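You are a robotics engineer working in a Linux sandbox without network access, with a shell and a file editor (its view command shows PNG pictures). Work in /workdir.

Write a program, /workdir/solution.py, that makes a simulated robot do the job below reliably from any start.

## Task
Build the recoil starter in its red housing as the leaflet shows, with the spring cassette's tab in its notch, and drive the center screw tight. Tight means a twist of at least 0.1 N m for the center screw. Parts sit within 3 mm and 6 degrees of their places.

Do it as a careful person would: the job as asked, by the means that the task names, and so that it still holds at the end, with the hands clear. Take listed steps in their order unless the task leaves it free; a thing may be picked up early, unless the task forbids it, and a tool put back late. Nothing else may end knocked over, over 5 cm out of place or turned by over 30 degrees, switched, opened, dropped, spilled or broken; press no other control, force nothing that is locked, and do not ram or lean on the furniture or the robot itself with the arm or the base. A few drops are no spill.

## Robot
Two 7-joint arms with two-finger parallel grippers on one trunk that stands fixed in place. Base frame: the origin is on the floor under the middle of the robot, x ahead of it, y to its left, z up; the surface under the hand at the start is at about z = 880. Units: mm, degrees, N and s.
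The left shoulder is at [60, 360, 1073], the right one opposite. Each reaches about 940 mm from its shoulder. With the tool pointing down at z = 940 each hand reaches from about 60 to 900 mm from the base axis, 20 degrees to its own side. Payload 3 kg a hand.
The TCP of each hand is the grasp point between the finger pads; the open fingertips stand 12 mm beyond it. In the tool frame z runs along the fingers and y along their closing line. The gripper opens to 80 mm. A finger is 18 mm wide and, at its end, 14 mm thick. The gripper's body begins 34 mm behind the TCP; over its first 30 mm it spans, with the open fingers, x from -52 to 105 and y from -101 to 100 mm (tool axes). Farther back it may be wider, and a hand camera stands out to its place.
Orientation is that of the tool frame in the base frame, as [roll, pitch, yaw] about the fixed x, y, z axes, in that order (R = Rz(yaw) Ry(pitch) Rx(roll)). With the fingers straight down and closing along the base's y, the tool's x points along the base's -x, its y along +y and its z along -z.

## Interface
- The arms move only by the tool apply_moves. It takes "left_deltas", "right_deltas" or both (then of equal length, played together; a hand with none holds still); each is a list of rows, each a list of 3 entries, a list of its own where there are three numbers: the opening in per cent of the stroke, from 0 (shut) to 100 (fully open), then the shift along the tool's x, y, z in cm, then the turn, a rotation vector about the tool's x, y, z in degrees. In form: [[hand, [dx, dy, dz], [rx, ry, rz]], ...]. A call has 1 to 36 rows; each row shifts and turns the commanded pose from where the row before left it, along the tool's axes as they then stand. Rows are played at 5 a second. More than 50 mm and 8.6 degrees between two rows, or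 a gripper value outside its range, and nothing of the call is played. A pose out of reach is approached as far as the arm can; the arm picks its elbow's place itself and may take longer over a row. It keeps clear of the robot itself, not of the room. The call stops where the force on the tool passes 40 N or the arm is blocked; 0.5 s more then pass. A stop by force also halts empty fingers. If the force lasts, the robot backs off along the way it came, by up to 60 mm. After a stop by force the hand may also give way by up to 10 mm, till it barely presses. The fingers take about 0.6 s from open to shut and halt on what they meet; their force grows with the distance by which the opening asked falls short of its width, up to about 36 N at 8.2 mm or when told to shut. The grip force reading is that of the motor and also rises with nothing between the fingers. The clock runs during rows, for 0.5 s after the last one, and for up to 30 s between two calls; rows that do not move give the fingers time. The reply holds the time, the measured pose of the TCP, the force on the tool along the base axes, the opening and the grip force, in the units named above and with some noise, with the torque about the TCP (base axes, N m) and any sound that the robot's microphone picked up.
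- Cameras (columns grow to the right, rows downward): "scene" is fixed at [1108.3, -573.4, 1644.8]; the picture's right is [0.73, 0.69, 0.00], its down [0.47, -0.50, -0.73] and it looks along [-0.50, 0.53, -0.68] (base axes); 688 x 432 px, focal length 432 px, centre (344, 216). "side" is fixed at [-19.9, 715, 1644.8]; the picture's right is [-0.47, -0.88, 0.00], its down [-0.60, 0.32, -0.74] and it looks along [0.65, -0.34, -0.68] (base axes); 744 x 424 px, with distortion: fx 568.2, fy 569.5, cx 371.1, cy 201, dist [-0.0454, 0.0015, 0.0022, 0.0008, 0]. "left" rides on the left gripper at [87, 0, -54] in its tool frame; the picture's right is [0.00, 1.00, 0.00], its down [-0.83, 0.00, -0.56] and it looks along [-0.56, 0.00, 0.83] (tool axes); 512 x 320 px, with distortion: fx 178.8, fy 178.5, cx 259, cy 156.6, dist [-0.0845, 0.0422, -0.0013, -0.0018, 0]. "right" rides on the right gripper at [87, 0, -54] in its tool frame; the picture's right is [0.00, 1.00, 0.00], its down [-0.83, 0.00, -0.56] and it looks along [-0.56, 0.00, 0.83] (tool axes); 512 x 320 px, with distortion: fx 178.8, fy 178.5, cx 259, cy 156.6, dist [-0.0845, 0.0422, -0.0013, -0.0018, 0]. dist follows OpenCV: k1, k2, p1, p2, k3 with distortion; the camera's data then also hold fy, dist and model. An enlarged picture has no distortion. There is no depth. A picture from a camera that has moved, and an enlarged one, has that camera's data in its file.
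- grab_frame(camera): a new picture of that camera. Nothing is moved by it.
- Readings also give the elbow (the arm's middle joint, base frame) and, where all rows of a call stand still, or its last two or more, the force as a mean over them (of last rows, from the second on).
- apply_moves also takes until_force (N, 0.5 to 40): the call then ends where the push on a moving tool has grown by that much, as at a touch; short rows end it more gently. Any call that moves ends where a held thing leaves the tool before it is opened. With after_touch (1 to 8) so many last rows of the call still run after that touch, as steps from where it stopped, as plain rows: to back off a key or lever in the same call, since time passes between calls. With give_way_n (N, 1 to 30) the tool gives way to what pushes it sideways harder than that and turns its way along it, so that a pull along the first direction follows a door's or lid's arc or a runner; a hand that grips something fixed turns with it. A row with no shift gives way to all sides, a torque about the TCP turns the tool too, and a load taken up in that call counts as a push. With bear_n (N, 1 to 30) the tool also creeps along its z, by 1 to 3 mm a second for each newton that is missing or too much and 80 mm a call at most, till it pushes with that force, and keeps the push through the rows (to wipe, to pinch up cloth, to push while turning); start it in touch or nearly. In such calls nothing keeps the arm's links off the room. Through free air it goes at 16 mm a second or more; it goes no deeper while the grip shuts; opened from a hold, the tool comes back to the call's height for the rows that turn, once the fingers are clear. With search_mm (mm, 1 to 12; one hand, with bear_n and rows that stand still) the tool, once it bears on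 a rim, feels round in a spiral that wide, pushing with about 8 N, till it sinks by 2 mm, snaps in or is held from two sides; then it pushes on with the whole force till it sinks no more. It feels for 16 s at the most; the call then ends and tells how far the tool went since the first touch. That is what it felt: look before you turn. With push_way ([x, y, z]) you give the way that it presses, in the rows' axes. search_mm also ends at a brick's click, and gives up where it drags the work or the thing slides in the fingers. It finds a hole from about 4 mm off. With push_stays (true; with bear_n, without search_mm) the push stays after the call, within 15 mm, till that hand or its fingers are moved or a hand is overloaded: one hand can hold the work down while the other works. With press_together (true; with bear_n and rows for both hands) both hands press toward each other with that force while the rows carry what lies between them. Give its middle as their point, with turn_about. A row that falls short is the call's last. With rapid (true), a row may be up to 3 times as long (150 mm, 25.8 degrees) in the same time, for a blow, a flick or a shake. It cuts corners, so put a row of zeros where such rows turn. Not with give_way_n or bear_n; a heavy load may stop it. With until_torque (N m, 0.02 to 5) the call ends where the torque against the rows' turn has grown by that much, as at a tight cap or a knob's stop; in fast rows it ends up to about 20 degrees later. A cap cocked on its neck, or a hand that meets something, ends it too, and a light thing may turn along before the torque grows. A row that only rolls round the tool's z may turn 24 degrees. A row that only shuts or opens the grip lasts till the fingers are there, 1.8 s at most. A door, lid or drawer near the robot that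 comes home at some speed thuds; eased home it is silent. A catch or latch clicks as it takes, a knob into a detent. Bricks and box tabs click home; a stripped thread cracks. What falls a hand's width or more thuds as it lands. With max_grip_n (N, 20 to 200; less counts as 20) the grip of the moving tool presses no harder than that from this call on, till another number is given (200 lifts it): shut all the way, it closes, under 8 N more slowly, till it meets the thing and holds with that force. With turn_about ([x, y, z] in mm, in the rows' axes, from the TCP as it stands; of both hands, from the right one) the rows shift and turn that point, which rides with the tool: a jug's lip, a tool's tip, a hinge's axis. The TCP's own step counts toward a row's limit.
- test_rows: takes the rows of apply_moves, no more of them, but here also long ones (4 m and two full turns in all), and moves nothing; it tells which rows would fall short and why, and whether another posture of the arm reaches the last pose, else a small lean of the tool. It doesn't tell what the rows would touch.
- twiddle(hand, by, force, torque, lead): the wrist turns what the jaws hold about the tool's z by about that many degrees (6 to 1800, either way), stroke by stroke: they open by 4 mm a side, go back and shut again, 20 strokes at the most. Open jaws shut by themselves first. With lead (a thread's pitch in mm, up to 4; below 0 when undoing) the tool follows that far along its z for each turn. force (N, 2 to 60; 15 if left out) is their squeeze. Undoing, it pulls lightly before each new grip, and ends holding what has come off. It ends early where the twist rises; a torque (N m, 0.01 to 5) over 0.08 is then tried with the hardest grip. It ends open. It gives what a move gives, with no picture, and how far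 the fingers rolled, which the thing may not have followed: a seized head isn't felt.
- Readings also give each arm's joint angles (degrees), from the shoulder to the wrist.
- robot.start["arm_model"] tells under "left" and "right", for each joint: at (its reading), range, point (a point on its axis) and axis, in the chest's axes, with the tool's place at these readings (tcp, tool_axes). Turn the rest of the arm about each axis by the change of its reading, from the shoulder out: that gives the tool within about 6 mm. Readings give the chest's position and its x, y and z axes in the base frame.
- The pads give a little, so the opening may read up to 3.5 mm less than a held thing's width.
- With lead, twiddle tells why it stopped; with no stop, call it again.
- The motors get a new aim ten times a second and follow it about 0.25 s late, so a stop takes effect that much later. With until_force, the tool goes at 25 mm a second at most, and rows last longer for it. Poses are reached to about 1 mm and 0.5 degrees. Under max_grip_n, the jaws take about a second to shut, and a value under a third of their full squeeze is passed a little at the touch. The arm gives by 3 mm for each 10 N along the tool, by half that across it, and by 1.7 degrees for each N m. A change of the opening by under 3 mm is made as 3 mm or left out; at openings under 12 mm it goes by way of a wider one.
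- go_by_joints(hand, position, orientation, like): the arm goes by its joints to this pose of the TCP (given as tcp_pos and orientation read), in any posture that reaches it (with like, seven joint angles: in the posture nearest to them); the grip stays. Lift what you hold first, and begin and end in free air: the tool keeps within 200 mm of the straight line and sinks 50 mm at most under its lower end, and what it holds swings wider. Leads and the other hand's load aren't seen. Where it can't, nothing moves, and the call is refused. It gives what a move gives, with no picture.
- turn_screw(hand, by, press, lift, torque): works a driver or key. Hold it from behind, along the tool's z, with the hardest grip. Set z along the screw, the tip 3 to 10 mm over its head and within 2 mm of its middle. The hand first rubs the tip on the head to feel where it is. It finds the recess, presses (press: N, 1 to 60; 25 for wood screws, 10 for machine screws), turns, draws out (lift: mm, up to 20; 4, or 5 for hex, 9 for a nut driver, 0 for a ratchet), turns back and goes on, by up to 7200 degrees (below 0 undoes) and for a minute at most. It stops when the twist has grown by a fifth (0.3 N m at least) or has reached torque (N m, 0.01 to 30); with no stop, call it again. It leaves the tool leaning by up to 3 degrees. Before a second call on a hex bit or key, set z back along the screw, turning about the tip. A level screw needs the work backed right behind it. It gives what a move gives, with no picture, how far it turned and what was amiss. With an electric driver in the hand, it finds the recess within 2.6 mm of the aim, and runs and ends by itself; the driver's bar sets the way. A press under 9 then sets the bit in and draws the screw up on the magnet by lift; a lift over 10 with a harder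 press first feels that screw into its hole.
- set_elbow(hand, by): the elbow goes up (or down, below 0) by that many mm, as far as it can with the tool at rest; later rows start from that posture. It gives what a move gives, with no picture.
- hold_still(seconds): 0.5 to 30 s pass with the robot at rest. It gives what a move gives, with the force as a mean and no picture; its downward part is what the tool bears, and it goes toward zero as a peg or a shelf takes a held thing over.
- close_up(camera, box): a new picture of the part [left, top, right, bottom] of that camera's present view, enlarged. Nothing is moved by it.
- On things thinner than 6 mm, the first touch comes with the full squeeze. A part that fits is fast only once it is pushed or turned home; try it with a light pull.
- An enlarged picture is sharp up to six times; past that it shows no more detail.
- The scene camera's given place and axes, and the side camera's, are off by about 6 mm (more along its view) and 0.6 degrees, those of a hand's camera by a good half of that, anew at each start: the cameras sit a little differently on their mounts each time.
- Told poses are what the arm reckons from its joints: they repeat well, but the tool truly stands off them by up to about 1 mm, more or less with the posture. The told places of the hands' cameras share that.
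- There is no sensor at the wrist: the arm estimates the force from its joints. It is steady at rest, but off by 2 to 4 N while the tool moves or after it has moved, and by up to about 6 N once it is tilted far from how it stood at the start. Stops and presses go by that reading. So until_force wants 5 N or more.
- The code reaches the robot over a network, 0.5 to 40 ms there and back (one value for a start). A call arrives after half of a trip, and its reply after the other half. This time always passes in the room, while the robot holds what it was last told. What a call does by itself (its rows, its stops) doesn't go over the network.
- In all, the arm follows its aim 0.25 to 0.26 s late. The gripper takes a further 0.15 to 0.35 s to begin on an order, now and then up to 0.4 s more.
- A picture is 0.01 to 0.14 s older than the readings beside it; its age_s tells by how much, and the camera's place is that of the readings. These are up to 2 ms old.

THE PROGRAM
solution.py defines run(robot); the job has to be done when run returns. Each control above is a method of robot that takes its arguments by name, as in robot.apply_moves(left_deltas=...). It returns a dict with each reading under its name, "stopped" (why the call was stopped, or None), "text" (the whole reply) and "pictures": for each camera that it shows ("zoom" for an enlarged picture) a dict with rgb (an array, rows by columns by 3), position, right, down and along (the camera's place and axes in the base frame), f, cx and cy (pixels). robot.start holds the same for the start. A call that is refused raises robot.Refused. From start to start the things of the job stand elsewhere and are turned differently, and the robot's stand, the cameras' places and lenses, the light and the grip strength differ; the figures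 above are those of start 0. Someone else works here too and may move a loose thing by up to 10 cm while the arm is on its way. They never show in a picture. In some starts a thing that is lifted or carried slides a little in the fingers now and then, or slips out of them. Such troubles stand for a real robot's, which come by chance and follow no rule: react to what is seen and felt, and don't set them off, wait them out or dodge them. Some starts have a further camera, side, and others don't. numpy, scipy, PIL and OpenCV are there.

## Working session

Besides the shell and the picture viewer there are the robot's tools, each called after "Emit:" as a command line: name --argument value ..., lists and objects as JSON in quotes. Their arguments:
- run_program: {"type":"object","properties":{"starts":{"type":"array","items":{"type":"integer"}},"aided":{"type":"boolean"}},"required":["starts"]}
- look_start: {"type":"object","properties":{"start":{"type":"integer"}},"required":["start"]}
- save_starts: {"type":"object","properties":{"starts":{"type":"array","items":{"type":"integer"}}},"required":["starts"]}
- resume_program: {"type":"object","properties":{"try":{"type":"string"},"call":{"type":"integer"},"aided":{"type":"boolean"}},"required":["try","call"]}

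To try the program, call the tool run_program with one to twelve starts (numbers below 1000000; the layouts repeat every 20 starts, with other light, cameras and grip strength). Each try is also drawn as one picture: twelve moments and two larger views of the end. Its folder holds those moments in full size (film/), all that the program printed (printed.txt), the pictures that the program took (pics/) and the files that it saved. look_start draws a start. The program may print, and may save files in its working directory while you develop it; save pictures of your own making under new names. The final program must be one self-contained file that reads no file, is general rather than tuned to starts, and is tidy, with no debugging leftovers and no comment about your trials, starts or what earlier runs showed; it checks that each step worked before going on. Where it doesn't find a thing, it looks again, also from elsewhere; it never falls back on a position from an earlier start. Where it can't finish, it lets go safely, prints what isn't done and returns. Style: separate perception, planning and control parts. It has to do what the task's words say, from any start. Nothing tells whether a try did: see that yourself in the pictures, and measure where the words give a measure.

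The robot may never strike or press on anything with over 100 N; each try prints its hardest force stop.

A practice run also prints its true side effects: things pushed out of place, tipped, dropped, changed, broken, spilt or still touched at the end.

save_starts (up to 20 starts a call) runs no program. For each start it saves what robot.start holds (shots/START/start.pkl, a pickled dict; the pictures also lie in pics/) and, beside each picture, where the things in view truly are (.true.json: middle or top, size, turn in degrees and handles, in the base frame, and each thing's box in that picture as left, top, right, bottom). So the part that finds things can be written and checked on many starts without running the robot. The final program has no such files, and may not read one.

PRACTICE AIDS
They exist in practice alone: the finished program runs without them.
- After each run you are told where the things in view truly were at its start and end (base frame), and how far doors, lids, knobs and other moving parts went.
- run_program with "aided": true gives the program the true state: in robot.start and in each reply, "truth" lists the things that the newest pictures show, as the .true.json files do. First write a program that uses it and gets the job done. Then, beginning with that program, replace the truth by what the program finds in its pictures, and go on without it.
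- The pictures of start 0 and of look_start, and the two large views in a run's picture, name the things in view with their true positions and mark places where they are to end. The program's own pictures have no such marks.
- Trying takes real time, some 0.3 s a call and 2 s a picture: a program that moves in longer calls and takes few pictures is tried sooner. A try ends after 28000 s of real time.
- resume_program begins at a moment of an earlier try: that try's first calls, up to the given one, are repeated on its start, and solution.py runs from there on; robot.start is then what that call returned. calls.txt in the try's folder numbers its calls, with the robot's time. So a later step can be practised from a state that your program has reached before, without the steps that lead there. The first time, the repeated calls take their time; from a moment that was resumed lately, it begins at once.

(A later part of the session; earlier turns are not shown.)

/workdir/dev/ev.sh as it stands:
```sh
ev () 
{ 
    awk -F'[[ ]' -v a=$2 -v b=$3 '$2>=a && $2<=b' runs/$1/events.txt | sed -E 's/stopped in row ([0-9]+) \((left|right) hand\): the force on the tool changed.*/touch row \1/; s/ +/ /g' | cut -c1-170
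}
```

Emit:
run_program --starts '[130,131,132,133,134,135]' --aided true

```text
start 130: the program ran to its end; ended at 1875 s after 1185 calls; force stops 3, the hardest at 52 N; side effects: none; picture: runs/058_start130/film.png
truly, at the start (base frame, mm): spring cassette middle [785.0, 268.0, 894.0], turned -35.0 degrees; rope reel middle [768.0, 162.0, 902.0], turned -70.0 degrees; starter pawl middle [772.0, -172.0, 902.0], turned -90.0 degrees; starter pawl middle [772.0, -220.0, 902.0], turned -90.0 degrees; friction collar middle [838.0, -210.0, 894.0], turned -90.0 degrees; friction plate middle [840.0, -300.0, 894.0], turned -90.0 degrees; cross screwdriver middle [694.0, -248.0, 904.0], turned -90.0 degrees; starter housing middle [777.0, -1.0, 915.0], turned -90.0 degrees; starter job board middle [768.0, -20.0, 903.0], turned -90.0 degrees; tire inflator pressure dial middle [922.0, 5.0, 940.0], turned to 0.0 degrees (shut 0.0, open 120.0); maple block middle [770.0, -590.0, 915.0], turned 100.0 degrees; tire inflator start button middle [929.0, -50.0, 928.0], slid to -0.0 (shut 0.0, open 4.0); ball pressurizer cap middle [1100.0, 220.0, 1107.0], turned 90.0 degrees; tire inflator hose middle [991.0, -254.0, 942.0]; tire inflator air chuck middle [990.0, -130.0, 1022.0], turned -90.0 degrees
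truly, at the end (base frame, mm): spring cassette middle [763.0, -19.0, 899.0], turned -90.0 degrees; rope reel middle [768.0, -19.0, 917.0], turned -89.0 degrees; starter pawl middle [765.0, -1.0, 927.0], turned 92.0 degrees; starter pawl middle [770.0, -38.0, 927.0], turned -88.0 degrees; friction collar middle [768.0, -20.0, 932.0], turned 157.0 degrees; friction plate middle [768.0, -20.0, 943.0], turned -116.0 degrees; cross screwdriver middle [693.0, -243.0, 904.0], turned -91.0 degrees; starter leaflet middle [673.0, 630.0, 1013.0], turned -63.0 degrees; maple block middle [770.0, -590.0, 915.0], turned 100.0 degrees; starter job board middle [768.0, -20.0, 903.0], turned -90.0 degrees; starter housing middle [776.0, -1.0, 915.0], turned -91.0 degrees
truly, parts that move: tire inflator pressure dial turns from 0 (shut) to 120 (open) degrees: 0 at the start, 0 to 0 on the way, 0 at the end; tire inflator start button slides from 0 (shut) to 4 (open) mm: -0 at the start, -0 to -0 on the way, -0 at the end; measuring drawer slides from 0 (shut) to 352 (open) mm: 0 at the start, 0 to 0 on the way, 0 at the end; spanners drawer slides from 0 (shut) to 352 (open) mm: 0 at the start, 0 to 0 on the way, 0 at the end; locks drawer slides from 0 (shut) to 352 (open) mm: 0 at the start, 0 to 0 on the way, 0 at the end; bronze bushing slides from 0 (shut) to 17 (open) mm: 0 at the start, 0 to 0 on the way, 0 at the end
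[120 190s] Trying again: the spring cassette slipped out of the fingers.
[194 307s] Trying again: the rope reel slipped out of the fingers.
[521 800s] Trying again: the pawl slipped out of the fingers.
[995 1598s] Trying again: the right hand was stopped on its way.
[1001 1604s] Trying again: the right hand was stopped on its way.
[1007 1610s] Trying again: the right hand was stopped on its way.
[1039 1655s] Trying again: the screwdriver slipped out of the fingers.
[1184 1871s] built

start 131: the program ran to its end; ended at 2514 s after 1558 calls; force stops 0; side effects: none; picture: runs/058_start131/film.png
truly, at the start (base frame, mm): spring cassette middle [785.0, 268.0, 894.0], turned -35.0 degrees; rope reel middle [768.0, 162.0, 902.0], turned -70.0 degrees; starter pawl middle [772.0, -172.0, 902.0], turned -90.0 degrees; starter pawl middle [772.0, -220.0, 902.0], turned -90.0 degrees; friction collar middle [838.0, -210.0, 894.0], turned -90.0 degrees; friction plate middle [840.0, -300.0, 894.0], turned -90.0 degrees; cross screwdriver middle [694.0, -248.0, 904.0], turned -90.0 degrees; starter job board middle [768.0, -20.0, 903.0], turned -90.0 degrees; starter housing middle [777.0, -1.0, 915.0], turned -90.0 degrees
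truly, at the end (base frame, mm): spring cassette middle [764.0, -20.0, 899.0], turned -91.0 degrees; rope reel middle [768.0, -20.0, 917.0], turned -91.0 degrees; friction collar middle [768.0, -20.0, 932.0], turned -96.0 degrees; friction plate middle [768.0, -20.0, 943.0], turned -100.0 degrees; cross screwdriver middle [693.0, -249.0, 904.0], turned -91.0 degrees; starter leaflet middle [706.0, 621.0, 1013.0], turned -73.0 degrees; maple block middle [770.0, -590.0, 915.0], turned 100.0 degrees; starter job board middle [769.0, -20.0, 903.0], turned -90.0 degrees; starter housing middle [778.0, -1.0, 915.0], turned -90.0 degrees
truly, parts that move: measuring drawer slides from 0 (shut) to 352 (open) mm: 0 at the start, 0 to 0 on the way, 0 at the end; spanners drawer slides from 0 (shut) to 352 (open) mm: 0 at the start, 0 to 0 on the way, 0 at the end; tire inflator pressure dial turns from 0 (shut) to 120 (open) degrees: 0 at the start, 0 to 0 on the way, 0 at the end; tire inflator start button slides from 0 (shut) to 4 (open) mm: -0 at the start, -0 to -0 on the way, -0 at the end; locks drawer slides from 0 (shut) to 352 (open) mm: 0 at the start, 0 to 0 on the way, 0 at the end; bronze bushing slides from 0 (shut) to 17 (open) mm: 0 at the start, 0 to 0 on the way, 0 at the end
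[246 381s] Trying again: the friction collar is no longer where it was.
[394 567s] Trying again: the pawl is no longer where it was.
[434 622s] Trying again: the fingers did not get a hold on the pawl.
[476 679s] Trying again: the pawl slipped out of the fingers.
[518 739s] Trying again: the fingers did not get a hold on the pawl.
[560 799s] Trying again: the fingers did not get a hold on the pawl.
[604 868s] Trying again: the fingers did not get a hold on the pawl.
[730 1073s] Trying again: the right hand met something.
[760 1112s] Trying again: the right hand met something.
[1226 1862s] Trying again: the center screw slipped out of the fingers.
[1388 2254s] Trying again: the screwdriver slipped out of the fingers.
[1415 2294s] Trying again: the screwdriver slipped out of the fingers.
[1557 2507s] built

start 132: the program ran to its end; ended at 4023 s after 2263 calls; force stops 0; side effects: none; picture: runs/058_start132/film.png
truly, at the start (base frame, mm): spring cassette middle [785.0, 268.0, 894.0], turned -35.0 degrees; rope reel middle [768.0, 162.0, 902.0], turned -70.0 degrees; starter pawl middle [772.0, -172.0, 902.0], turned -90.0 degrees; starter pawl middle [772.0, -220.0, 902.0], turned -90.0 degrees; friction collar middle [838.0, -210.0, 894.0], turned -90.0 degrees; friction plate middle [840.0, -300.0, 894.0], turned -90.0 degrees; center screw middle [768.0, -270.0, 902.0], turned -90.0 degrees; starter housing middle [777.0, -1.0, 915.0], turned -90.0 degrees; cross screwdriver middle [694.0, -248.0, 904.0], turned -90.0 degrees; starter job board middle [768.0, -20.0, 903.0], turned -90.0 degrees; maple block middle [770.0, -590.0, 915.0], turned 100.0 degrees; tire inflator pressure dial middle [922.0, 5.0, 940.0], turned to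 0.0 degrees (shut 0.0, open 120.0)
truly, at the end (base frame, mm): spring cassette middle [764.0, -19.0, 899.0], turned -89.0 degrees; rope reel middle [768.0, -19.0, 917.0], turned 89.0 degrees; starter pawl middle [766.0, -1.0, 927.0], turned 90.0 degrees; starter pawl middle [770.0, -38.0, 927.0], turned -91.0 degrees; friction collar middle [768.0, -19.0, 932.0], turned 150.0 degrees; friction plate middle [768.0, -19.0, 943.0], turned -89.0 degrees; cross screwdriver middle [691.0, -252.0, 901.0], turned -92.0 degrees; starter leaflet middle [698.0, 594.0, 1013.0], turned -66.0 degrees; maple block middle [770.0, -590.0, 915.0], turned 100.0 degrees; starter job board middle [768.0, -20.0, 903.0], turned -90.0 degrees; starter housing middle [777.0, 0.0, 915.0], turned -90.0 degrees
truly, parts that move: tire inflator pressure dial turns from 0 (shut) to 120 (open) degrees: 0 at the start, 0 to 0 on the way, 0 at the end; measuring drawer slides from 0 (shut) to 352 (open) mm: 0 at the start, 0 to 0 on the way, 0 at the end; spanners drawer slides from 0 (shut) to 352 (open) mm: 0 at the start, 0 to 0 on the way, 0 at the end; tire inflator start button slides from 0 (shut) to 4 (open) mm: -0 at the start, -0 to -0 on the way, -0 at the end; locks drawer slides from 0 (shut) to 352 (open) mm: 0 at the start, 0 to 0 on the way, 0 at the end
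[950 1460s] Trying again: the center screw has fallen in beside the reel.
[1236 1979s] Trying again: the fingers did not get a hold on the center screw.
[1452 2463s] Trying again: the fingers did not get a hold on the center screw.
[2153 3856s] Trying again: the fingers did not get a hold on the screwdriver.
[2262 4019s] built

start 133: the program ran to its end; ended at 3195 s after 2047 calls; force stops 0; side effects: none; picture: runs/058_start133/film.png
truly, at the start (base frame, mm): spring cassette middle [785.0, 268.0, 894.0], turned -35.0 degrees; rope reel middle [768.0, 162.0, 902.0], turned -70.0 degrees; starter pawl middle [772.0, -172.0, 902.0], turned -90.0 degrees; starter pawl middle [772.0, -220.0, 902.0], turned -90.0 degrees; friction collar middle [838.0, -210.0, 894.0], turned -90.0 degrees; friction plate middle [840.0, -300.0, 894.0], turned -90.0 degrees; center screw middle [768.0, -270.0, 902.0], turned -90.0 degrees; cross screwdriver middle [694.0, -248.0, 904.0], turned -90.0 degrees; starter leaflet middle [688.0, 592.0, 1013.0], turned -67.0 degrees; starter housing middle [777.0, -1.0, 915.0], turned -90.0 degrees; starter job board middle [768.0, -20.0, 903.0], turned -90.0 degrees; tire inflator pressure dial middle [922.0, 5.0, 940.0], turned to 0.0 degrees (shut 0.0, open 120.0)
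truly, at the end (base frame, mm): spring cassette middle [764.0, -20.0, 899.0], turned -91.0 degrees; rope reel middle [769.0, -20.0, 917.0], turned -96.0 degrees; starter pawl middle [769.0, -39.0, 927.0], turned -94.0 degrees; starter pawl middle [768.0, -1.0, 927.0], turned 87.0 degrees; friction collar middle [768.0, -20.0, 932.0], turned -108.0 degrees; friction plate middle [769.0, -20.0, 943.0], turned -179.0 degrees; center screw middle [769.0, -20.0, 943.0], turned -109.0 degrees; starter leaflet middle [688.0, 592.0, 1013.0], turned -67.0 degrees; cross screwdriver middle [754.0, 25.0, 937.0], turned -121.0 degrees; maple block middle [770.0, -590.0, 915.0], turned 100.0 degrees; starter job board middle [769.0, -20.0, 903.0], turned -90.0 degrees; starter housing middle [777.0, -1.0, 915.0], turned -90.0 degrees
truly, parts that move: tire inflator pressure dial turns from 0 (shut) to 120 (open) degrees: 0 at the start, 0 to 0 on the way, 0 at the end; measuring drawer slides from 0 (shut) to 352 (open) mm: 0 at the start, 0 to 0 on the way, 0 at the end; spanners drawer slides from 0 (shut) to 352 (open) mm: 0 at the start, 0 to 0 on the way, 0 at the end; tire inflator start button slides from 0 (shut) to 4 (open) mm: -0 at the start, -0 to -0 on the way, -0 at the end; locks drawer slides from 0 (shut) to 352 (open) mm: 0 at the start, 0 to 0 on the way, 0 at the end
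[873 1331s] Trying again: the friction plate is no longer where it was.
[917 1398s] Trying again: the right hand was stopped on its way.
[961 1464s] Trying again: the right hand was stopped on its way.
[997 1525s] Trying again: the friction plate is no longer where it was.
[1041 1599s] Trying again: the right hand was stopped on its way.
[1086 1666s] Trying again: the right hand was stopped on its way.
[1127 1730s] Trying again: the right hand was stopped on its way.
[1160 1789s] Trying again: the friction plate is no longer where it was.
[1206 1858s] Trying again: the right hand was stopped on its way.
[1251 1927s] Trying again: the right hand was stopped on its way.
[1295 1996s] Trying again: the right hand was stopped on its way.
[1339 2069s] Trying again: the friction plate is no longer where it was.
[1377 2131s] Trying again: the right hand was stopped on its way.
[1416 2191s] Trying again: the right hand was stopped on its way.
[1462 2260s] Trying again: the right hand was stopped on its way.
[1498 2320s] Trying again: the friction plate is no longer where it was.
[1541 2386s] Trying again: the right hand was stopped on its way.
[1587 2455s] Trying again: the right hand was stopped on its way.
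[1625 2516s] Trying again: the right hand was stopped on its way.
[1657 2573s] Trying again: the friction plate is no longer where it was.
[1703 2642s] Trying again: the right hand was stopped on its way.
[1742 2705s] Trying again: the friction plate is no longer where it was.
[1784 2770s] Trying again: the right hand was stopped on its way.
[1826 2835s] Trying again: the right hand was stopped on its way.
[1866 2911s] Trying again: the friction plate is no longer where it was.
[1911 2980s] Trying again: the right hand was stopped on its way.
[1950 3042s] Trying again: the right hand was stopped on its way.
[1989 3106s] Trying again: the friction plate is no longer where it was.
[2033 3173s] STOPPED too much went wrong, and now the right hand was stopped on its way

start 134: the program ran to its end; ended at 3378 s after 1997 calls; force stops 0; side effects: none; picture: runs/058_start134/film.png
truly, at the start (base frame, mm): spring cassette middle [785.0, 268.0, 894.0], turned -35.0 degrees; rope reel middle [768.0, 162.0, 902.0], turned -70.0 degrees; starter pawl middle [772.0, -172.0, 902.0], turned -90.0 degrees; starter pawl middle [772.0, -220.0, 902.0], turned -90.0 degrees; friction collar middle [838.0, -210.0, 894.0], turned -90.0 degrees; friction plate middle [840.0, -300.0, 894.0], turned -90.0 degrees; cross screwdriver middle [694.0, -248.0, 904.0], turned -90.0 degrees; starter housing middle [777.0, -1.0, 915.0], turned -90.0 degrees; starter job board middle [768.0, -20.0, 903.0], turned -90.0 degrees; maple block middle [770.0, -590.0, 915.0], turned 100.0 degrees; tire inflator pressure dial middle [922.0, 5.0, 940.0], turned to 0.0 degrees (shut 0.0, open 120.0)
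truly, at the end (base frame, mm): spring cassette middle [764.0, -19.0, 899.0], turned -92.0 degrees; rope reel middle [768.0, -19.0, 917.0], turned -90.0 degrees; starter pawl middle [770.0, -38.0, 927.0], turned -93.0 degrees; starter pawl middle [765.0, 0.0, 927.0], turned 91.0 degrees; friction collar middle [768.0, -19.0, 932.0], turned 76.0 degrees; friction plate middle [768.0, -19.0, 943.0], turned -65.0 degrees; starter leaflet middle [680.0, 594.0, 1013.0], turned -77.0 degrees; cross screwdriver middle [790.0, 59.0, 921.0], turned -56.0 degrees; maple block middle [770.0, -590.0, 915.0], turned 100.0 degrees; starter job board middle [768.0, -20.0, 903.0], turned -90.0 degrees; starter housing middle [777.0, 0.0, 915.0], turned -90.0 degrees
truly, parts that move: tire inflator pressure dial turns from 0 (shut) to 120 (open) degrees: 0 at the start, 0 to 0 on the way, 0 at the end; measuring drawer slides from 0 (shut) to 352 (open) mm: 0 at the start, 0 to 0 on the way, 0 at the end; tire inflator start button slides from 0 (shut) to 4 (open) mm: -0 at the start, -0 to -0 on the way, -0 at the end; locks drawer slides from 0 (shut) to 352 (open) mm: 0 at the start, 0 to 0 on the way, 0 at the end; arbor press lever turns from 0 (shut) to 110 (open) degrees: -0 at the start, -0 to -0 on the way, -0 at the end; spanners drawer slides from 0 (shut) to 352 (open) mm: 0 at the start, 0 to 0 on the way, 0 at the end
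[237 372s] Trying again: the spring cassette slipped out of the fingers.
[492 703s] Trying again: the pawl slipped out of the fingers.
[620 896s] Trying again: the fingers did not get a hold on the pawl.
[796 1161s] Trying again: the fingers did not get a hold on the pawl.
[1388 2181s] Trying again: the left hand did not get to its place.
[1489 2404s] Trying again: the fingers did not get a hold on the center screw.
[1525 2474s] Trying again: the fingers did not get a hold on the center screw.
[1728 2937s] Trying again: the screwdriver is nowhere to be seen.
[1794 3045s] Trying again: the screwdriver is nowhere to be seen.
[1861 3153s] Trying again: the screwdriver is nowhere to be seen.
[1929 3272s] Trying again: the screwdriver is nowhere to be seen.
[1996 3377s] STOPPED too much went wrong, and now the screwdriver is nowhere to be seen

start 135: the program ran to its end; ended at 2629 s after 1548 calls; force stops 0; side effects: none; picture: runs/058_start135/film.png
truly, at the start (base frame, mm): spring cassette middle [785.0, 268.0, 894.0], turned -35.0 degrees; rope reel middle [768.0, 162.0, 902.0], turned -70.0 degrees; starter pawl middle [772.0, -172.0, 902.0], turned -90.0 degrees; starter pawl middle [772.0, -220.0, 902.0], turned -90.0 degrees; friction collar middle [838.0, -210.0, 894.0], turned -90.0 degrees; friction plate middle [840.0, -300.0, 894.0], turned -90.0 degrees; center screw middle [768.0, -270.0, 902.0], turned -90.0 degrees; cross screwdriver middle [694.0, -248.0, 904.0], turned -90.0 degrees; starter housing middle [777.0, -1.0, 915.0], turned -90.0 degrees; starter job board middle [768.0, -20.0, 903.0], turned -90.0 degrees; maple block middle [770.0, -590.0, 915.0], turned 100.0 degrees
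truly, at the end (base frame, mm): spring cassette middle [763.0, -20.0, 899.0], turned -91.0 degrees; rope reel middle [768.0, -20.0, 917.0], turned -91.0 degrees; starter pawl middle [770.0, -39.0, 927.0], turned -91.0 degrees; starter pawl middle [766.0, -1.0, 927.0], turned 89.0 degrees; friction collar middle [768.0, -20.0, 932.0], turned 37.0 degrees; friction plate middle [768.0, -20.0, 943.0], turned 178.0 degrees; center screw middle [768.0, -20.0, 943.0], turned -90.0 degrees; cross screwdriver middle [692.0, -250.0, 897.0], turned -92.0 degrees; starter leaflet middle [697.0, 600.0, 1013.0], turned -67.0 degrees; maple block middle [770.0, -590.0, 915.0], turned 100.0 degrees; starter job board middle [768.0, -20.0, 903.0], turned -90.0 degrees; starter housing middle [777.0, -1.0, 915.0], turned -90.0 degrees
truly, parts that move: measuring drawer slides from 0 (shut) to 352 (open) mm: 0 at the start, 0 to 0 on the way, 0 at the end; tire inflator pressure dial turns from 0 (shut) to 120 (open) degrees: 0 at the start, 0 to 0 on the way, 0 at the end; tire inflator start button slides from 0 (shut) to 4 (open) mm: -0 at the start, -0 to -0 on the way, -0 at the end; locks drawer slides from 0 (shut) to 352 (open) mm: 0 at the start, 0 to 0 on the way, 0 at the end
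[112 191s] Trying again: the spring cassette slipped out of the fingers.
[552 1005s] Trying again: the friction collar cannot be taken as it lies.
[611 1105s] Trying again: the fingers did not get a hold on the friction collar.
[689 1234s] Trying again: the rope reel slipped out of the fingers.
[867 1488s] Trying again: the pawl slipped out of the fingers.
[1440 2468s] Trying again: the screwdriver slipped out of the fingers.
[1547 2625s] built
```

```bash
cd /workdir; . dev/ev.sh; ev 058_start130 965 1012 | cut -c1-210; echo; ev 058_start133 815 920 | grep -v "settled" | cut -c1-200
```

```text
[966 1515s] settled [ 0.3 -0.1 -0.1] [-0. 0.1 0.1]
[968 1560s] ! twiddle ['fingers rolled: 322.0', 'strokes: 6', 'stopped: it turns too hard, or the strokes slip, at about 0.18 N m']
[972 1564s] #200 track housing align sup 0.96 [768.2, -19.6, 889.6, -0.1, -0.1, -0.0] d [-0.7 0.6 0.7 0.3 -0.2 0.4] 0.5s
[975 1566s] #201 track housing align sup 0.93 [767.8, -20.0, 889.2, -0.1, -0.1, -0.1] d [-1.1 0.1 0.2 0.2 -0.2 0.3] 0.5s
[975 1566s] #202 track friction plate refit_base sup 0.69 [769.1, -20.2, 937.1, -0.1, -0.1, 0.0] d [ 0.6 0.1 -0.3 -0.1 -0.1 -0. ] 0.5s
[975 1566s] #203 track center screw* inspect sup 0.65 [768.7, -19.7, 934.2, -0.2, 1.1, -0.0] d [-0.5 0.5 -0. 1.8 0.4 -0. ] 0.2s
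[975 1566s] DONE run the screw in
[979 1572s] #204 identify screwdriver examine sup 0.76 [692.7, -348.3, 897.0, -67.4, -66.9, -71.0] d [-3.3 -1.4 0.4 0. 0.1 -0.3] 0.5s
[982 1578s] #205 track screwdriver close_on sup 0.90 [693.0, -346.7, 895.8, -67.5, -67.0, -70.9] d [ 0.3 1.6 -1.2 -0.1 -0. 0. ] 0.1s
[983 1580s] settled [ 0.1 -0.1 -0.1] [ 0.1 0.2 -0.5]
[986 1584s] grip 32.8 33.2
[987 1586s] TAKEN screwdriver right [ 21. 38. 4. 85. -36. 78. -49.] tilt 87.0
[987 1586s] FETCHED ('right', 32.5, [5.0, -0.0, 168.3, -163.1, 0.0, 76.1], 'cost', 13.5, 'goal', [769.1, -19.7, 952.0, -0.0, -0.0, -91.3], 'twist', np.float64(-69.0))
[992 1594s] DROPPED screwdriver [([760.0, -51.0, 990.0], -83.0, 62)]
[992 1594s] PRINT Trying again: (dropped on purpose).
[994 1597s] ! apply_moves ['stopped in row 3 (right hand): the force on the tool passed its limit at 44 N (the readings are from after the stop); the commande']
[995 1598s] ! apply_moves ['right hand out of reach, approached as far as the arm can: row 4 (row 4: the arm is stretched; short by 5.0 mm and 0.0 degrees)']
[995 1598s] PRINT Trying again: the right hand was stopped on its way.
[1000 1602s] ! apply_moves ['stopped in row 2 (right hand): the force on the tool passed its limit at 52 N (the readings are from after the stop); the commande']
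[1001 1604s] PRINT Trying again: the right hand was stopped on its way.
[1006 1608s] ! apply_moves ['stopped in row 2 (right hand): the force on the tool passed its limit at 49 N (the readings are from after the stop); the commande']
[1007 1610s] PRINT Trying again: the right hand was stopped on its way.

[815 1243s] #175 track housing align sup 0.89 [769.7, -20.6, 889.1, 0.2, -0.3, -0.0] d [ 0.4 -0.5 -0.3 0.2 -0.1 0.2] 0.5s
[818 1246s] #176 track housing align sup 0.89 [769.6, -19.7, 889.0, -0.0, -0.3, 0.1] d [ 0.4 0.4 -0.4 -0.1 -0.1 0.3] 0.5s
[818 1246s] #177 track friction plate refit_base sup 0.71 [769.4, -20.2, 937.6, 0.4, -0.1, -89.8] d [ 0.3 -0.6 -0.1 0.2 -0.3 0. ] 0.4s
[818 1246s] #178 track center screw* inspect sup 0.83 [769.1, -20.2, 934.7, 0.2, 0.2, 0.3] d [-0.1 0.3 -0. 0.6 0.2 -0. ] 0.2s
[818 1246s] DONE run the screw in
[822 1251s] #179 identify screwdriver examine sup 0.67 [693.4, -350.0, 898.0, -67.2, -67.1, -70.7] d [ 1.4 -0.1 0. 0.1 -0. 0.2] 0.5s
[825 1257s] #180 track screwdriver close_on sup 0.80 [695.0, -349.3, 896.7, -67.8, -67.5, -70.6] d [ 1.5 0.7 -1.3 -0.7 0. -0.2] 0.1s
[834 1268s] grip 32.8 35.5
[835 1269s] TAKEN screwdriver right [ 21. 39. 4. 85. -37. 78. -49.] tilt 88.0
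[835 1269s] FETCHED ('right', 32.5, [5.0, -0.0, 168.3, -163.1, 0.0, 76.1], 'cost', 13.4, 'goal', [769.2, -20.2, 952.5, -0.0, -0.0, -91.4], 'twist', np.float64(-69.0))
[840 1277s] DROPPED screwdriver [([746.0, 30.0, 936.0], -106.0, 8)]
[840 1277s] PRINT Trying again: (dropped on purpose).
[846 1283s] #181 track rim follow_board sup 0.88 [770.0, -20.2, 888.8, 0.1, -0.3, 0.1] d [-0.6 0.5 -0.5 0. 0. 0.3] 0.2s
[848 1285s] guess screwdriver 269 [([725.0, -51.0, 900.0], 82, 0.67), ([1078.0, -151.0, 859.0], 57, 0.58), ([1014.0, -103.0, 895.0], 57, 0.56)] 1.7s
[856 1306s] #182 identify screwdriver examine sup 0.60 [716.4, -65.4, 921.6, -77.1, -57.1, -84.5] d [ -8.9 -14.7 21.2 -41.3 -135.6 -16.9] 1.7s
[859 1311s] #183 track screwdriver close_on sup 0.77 [717.1, -66.7, 919.8, -75.1, -56.1, -85.3] d [ 0.8 -1.2 -1.8 1.9 -0.6 0.4] 0.1s
[868 1321s] grip 33.5 34.5
[869 1323s] TAKEN screwdriver left [ 7. 46. 9. 69. 28. 69. 76.] tilt 83.0
[869 1323s] FETCHED ('left', 32.5, [5.0, -0.0, 172.2, -163.1, 0.0, 76.1], 'cost', 11.8, 'goal', [769.2, -20.2, 952.5, -0.0, -0.0, -175.2], 'twist', np.float64(43.0))
[873 1331s] #184 track friction plate align sup 0.00 [769.4, -20.2, 937.6, 0.4, -0.1, -89.8] d [ 0. 0. 0. 0. -0. -0.] 0.1s
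[873 1331s] PRINT Trying again: the friction plate is no longer where it was.
[881 1343s] #185 track rim follow_board sup 0.87 [769.5, -20.5, 889.3, 0.1, -0.2, 0.1] d [-0.7 0.4 0. 0. 0. -0.2] 0.2s
[888 1359s] ! apply_moves ["touch row 10
[895 1367s] #186 identify screwdriver examine sup 0.61 [718.5, -68.9, 916.4, -73.8, -56.0, -84.9] d [ 1.3 -2.3 -4.2 1.1 -0.3 0.9] 1.5s
[898 1374s] #187 track screwdriver close_on sup 0.78 [717.4, -66.6, 919.5, -74.9, -55.7, -85.4] d [-1.1 2.3 3.1 -0.4 0.3 -1. ] 0.1s
[907 1384s] grip 33.5 35.4
[908 1386s] TAKEN screwdriver left [ 37. 53. -40. 66. 64. 84. 65.] tilt 82.0
[908 1386s] FETCHED ('left', 32.5, [5.0, -0.0, 172.2, -163.1, 0.0, 76.1], 'cost', 10.4, 'goal', [769.2, -20.2, 952.5, -0.0, -0.0, -175.2], 'twist', np.float64(43.0))
[911 1393s] ! apply_moves ['right hand out of reach, approached as far as the arm can: row 5 (row 5: the arm would meet the other arm; short by 18.0 mm and 3.']
[912 1394s] ! apply_moves ['right hand out of reach, approached as far as the arm can: row 1 (row 1: the arm would meet the other arm; short by 5.0 mm and 0.0']
[913 1395s] ! apply_moves ['right hand out of reach, approached as far as the arm can: row 1 (row 1: the arm would meet the other arm; short by 26.0 mm and 5.']
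[914 1395s] ! apply_moves ['right hand out of reach, approached as far as the arm can: row 1 (row 1: the arm would meet the other arm; short by 5.0 mm and 0.0']
[915 1396s] ! apply_moves ['right hand out of reach, approached as far as the arm can: row 1 (row 1: the arm would meet the other arm; short by 26.0 mm and 5.']
[916 1397s] ! apply_moves ['right hand out of reach, approached as far as the arm can: row 1 (row 1: the arm would meet the other arm; short by 5.0 mm and 0.0']
[917 1398s] ! apply_moves ['right hand out of reach, approached as far as the arm can: row 1 (row 1: the arm would meet the other arm; short by 4.0 mm and 0.0']
[917 1398s] PRINT Trying again: the right hand was stopped on its way.
```

```bash
cd /workdir; ls; ls dev dev/src; wc -l dev/src/*; ls tries | tail -20
```

```text
dev
mont.py
pics
runs
shots
solution.py
start0
dev:
ba1.pkl
ba2.pkl
base.py
bench.pkl
brief.sh
build.sh
c1.py
cal.pkl
cal0.pkl
carry.py
drops.py
dropset.py
ds.py
e1.py
e10.py
e2.py
e3.py
e4.py
e5.py
e6.py
e7.py
e8.py
e9.py
edit.py
ev.sh
fall.py
g1.py
g2.py
g3.py
g4.py
gaps.py
geo.py
hooks.py
lib.py
mkbench.py
mkdrop.sh
mkgap.sh
par.py
pecks.py
plans.py
resume.py
runbench.py
slides.py
src
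src_v1
src_v10
src_v2
src_v3
src_v4
src_v5
src_v6
src_v7
src_v8
src_v9
strokes.py
survey.py

dev/src:
a_geometry.py
b_models.py
c_vision.py
d_plan.py
e_control.py
   277 dev/src/a_geometry.py
   303 dev/src/b_models.py
   405 dev/src/c_vision.py
   633 dev/src/d_plan.py
   833 dev/src/e_control.py
  2451 totalls: cannot access 'tries': No such file or directory
```

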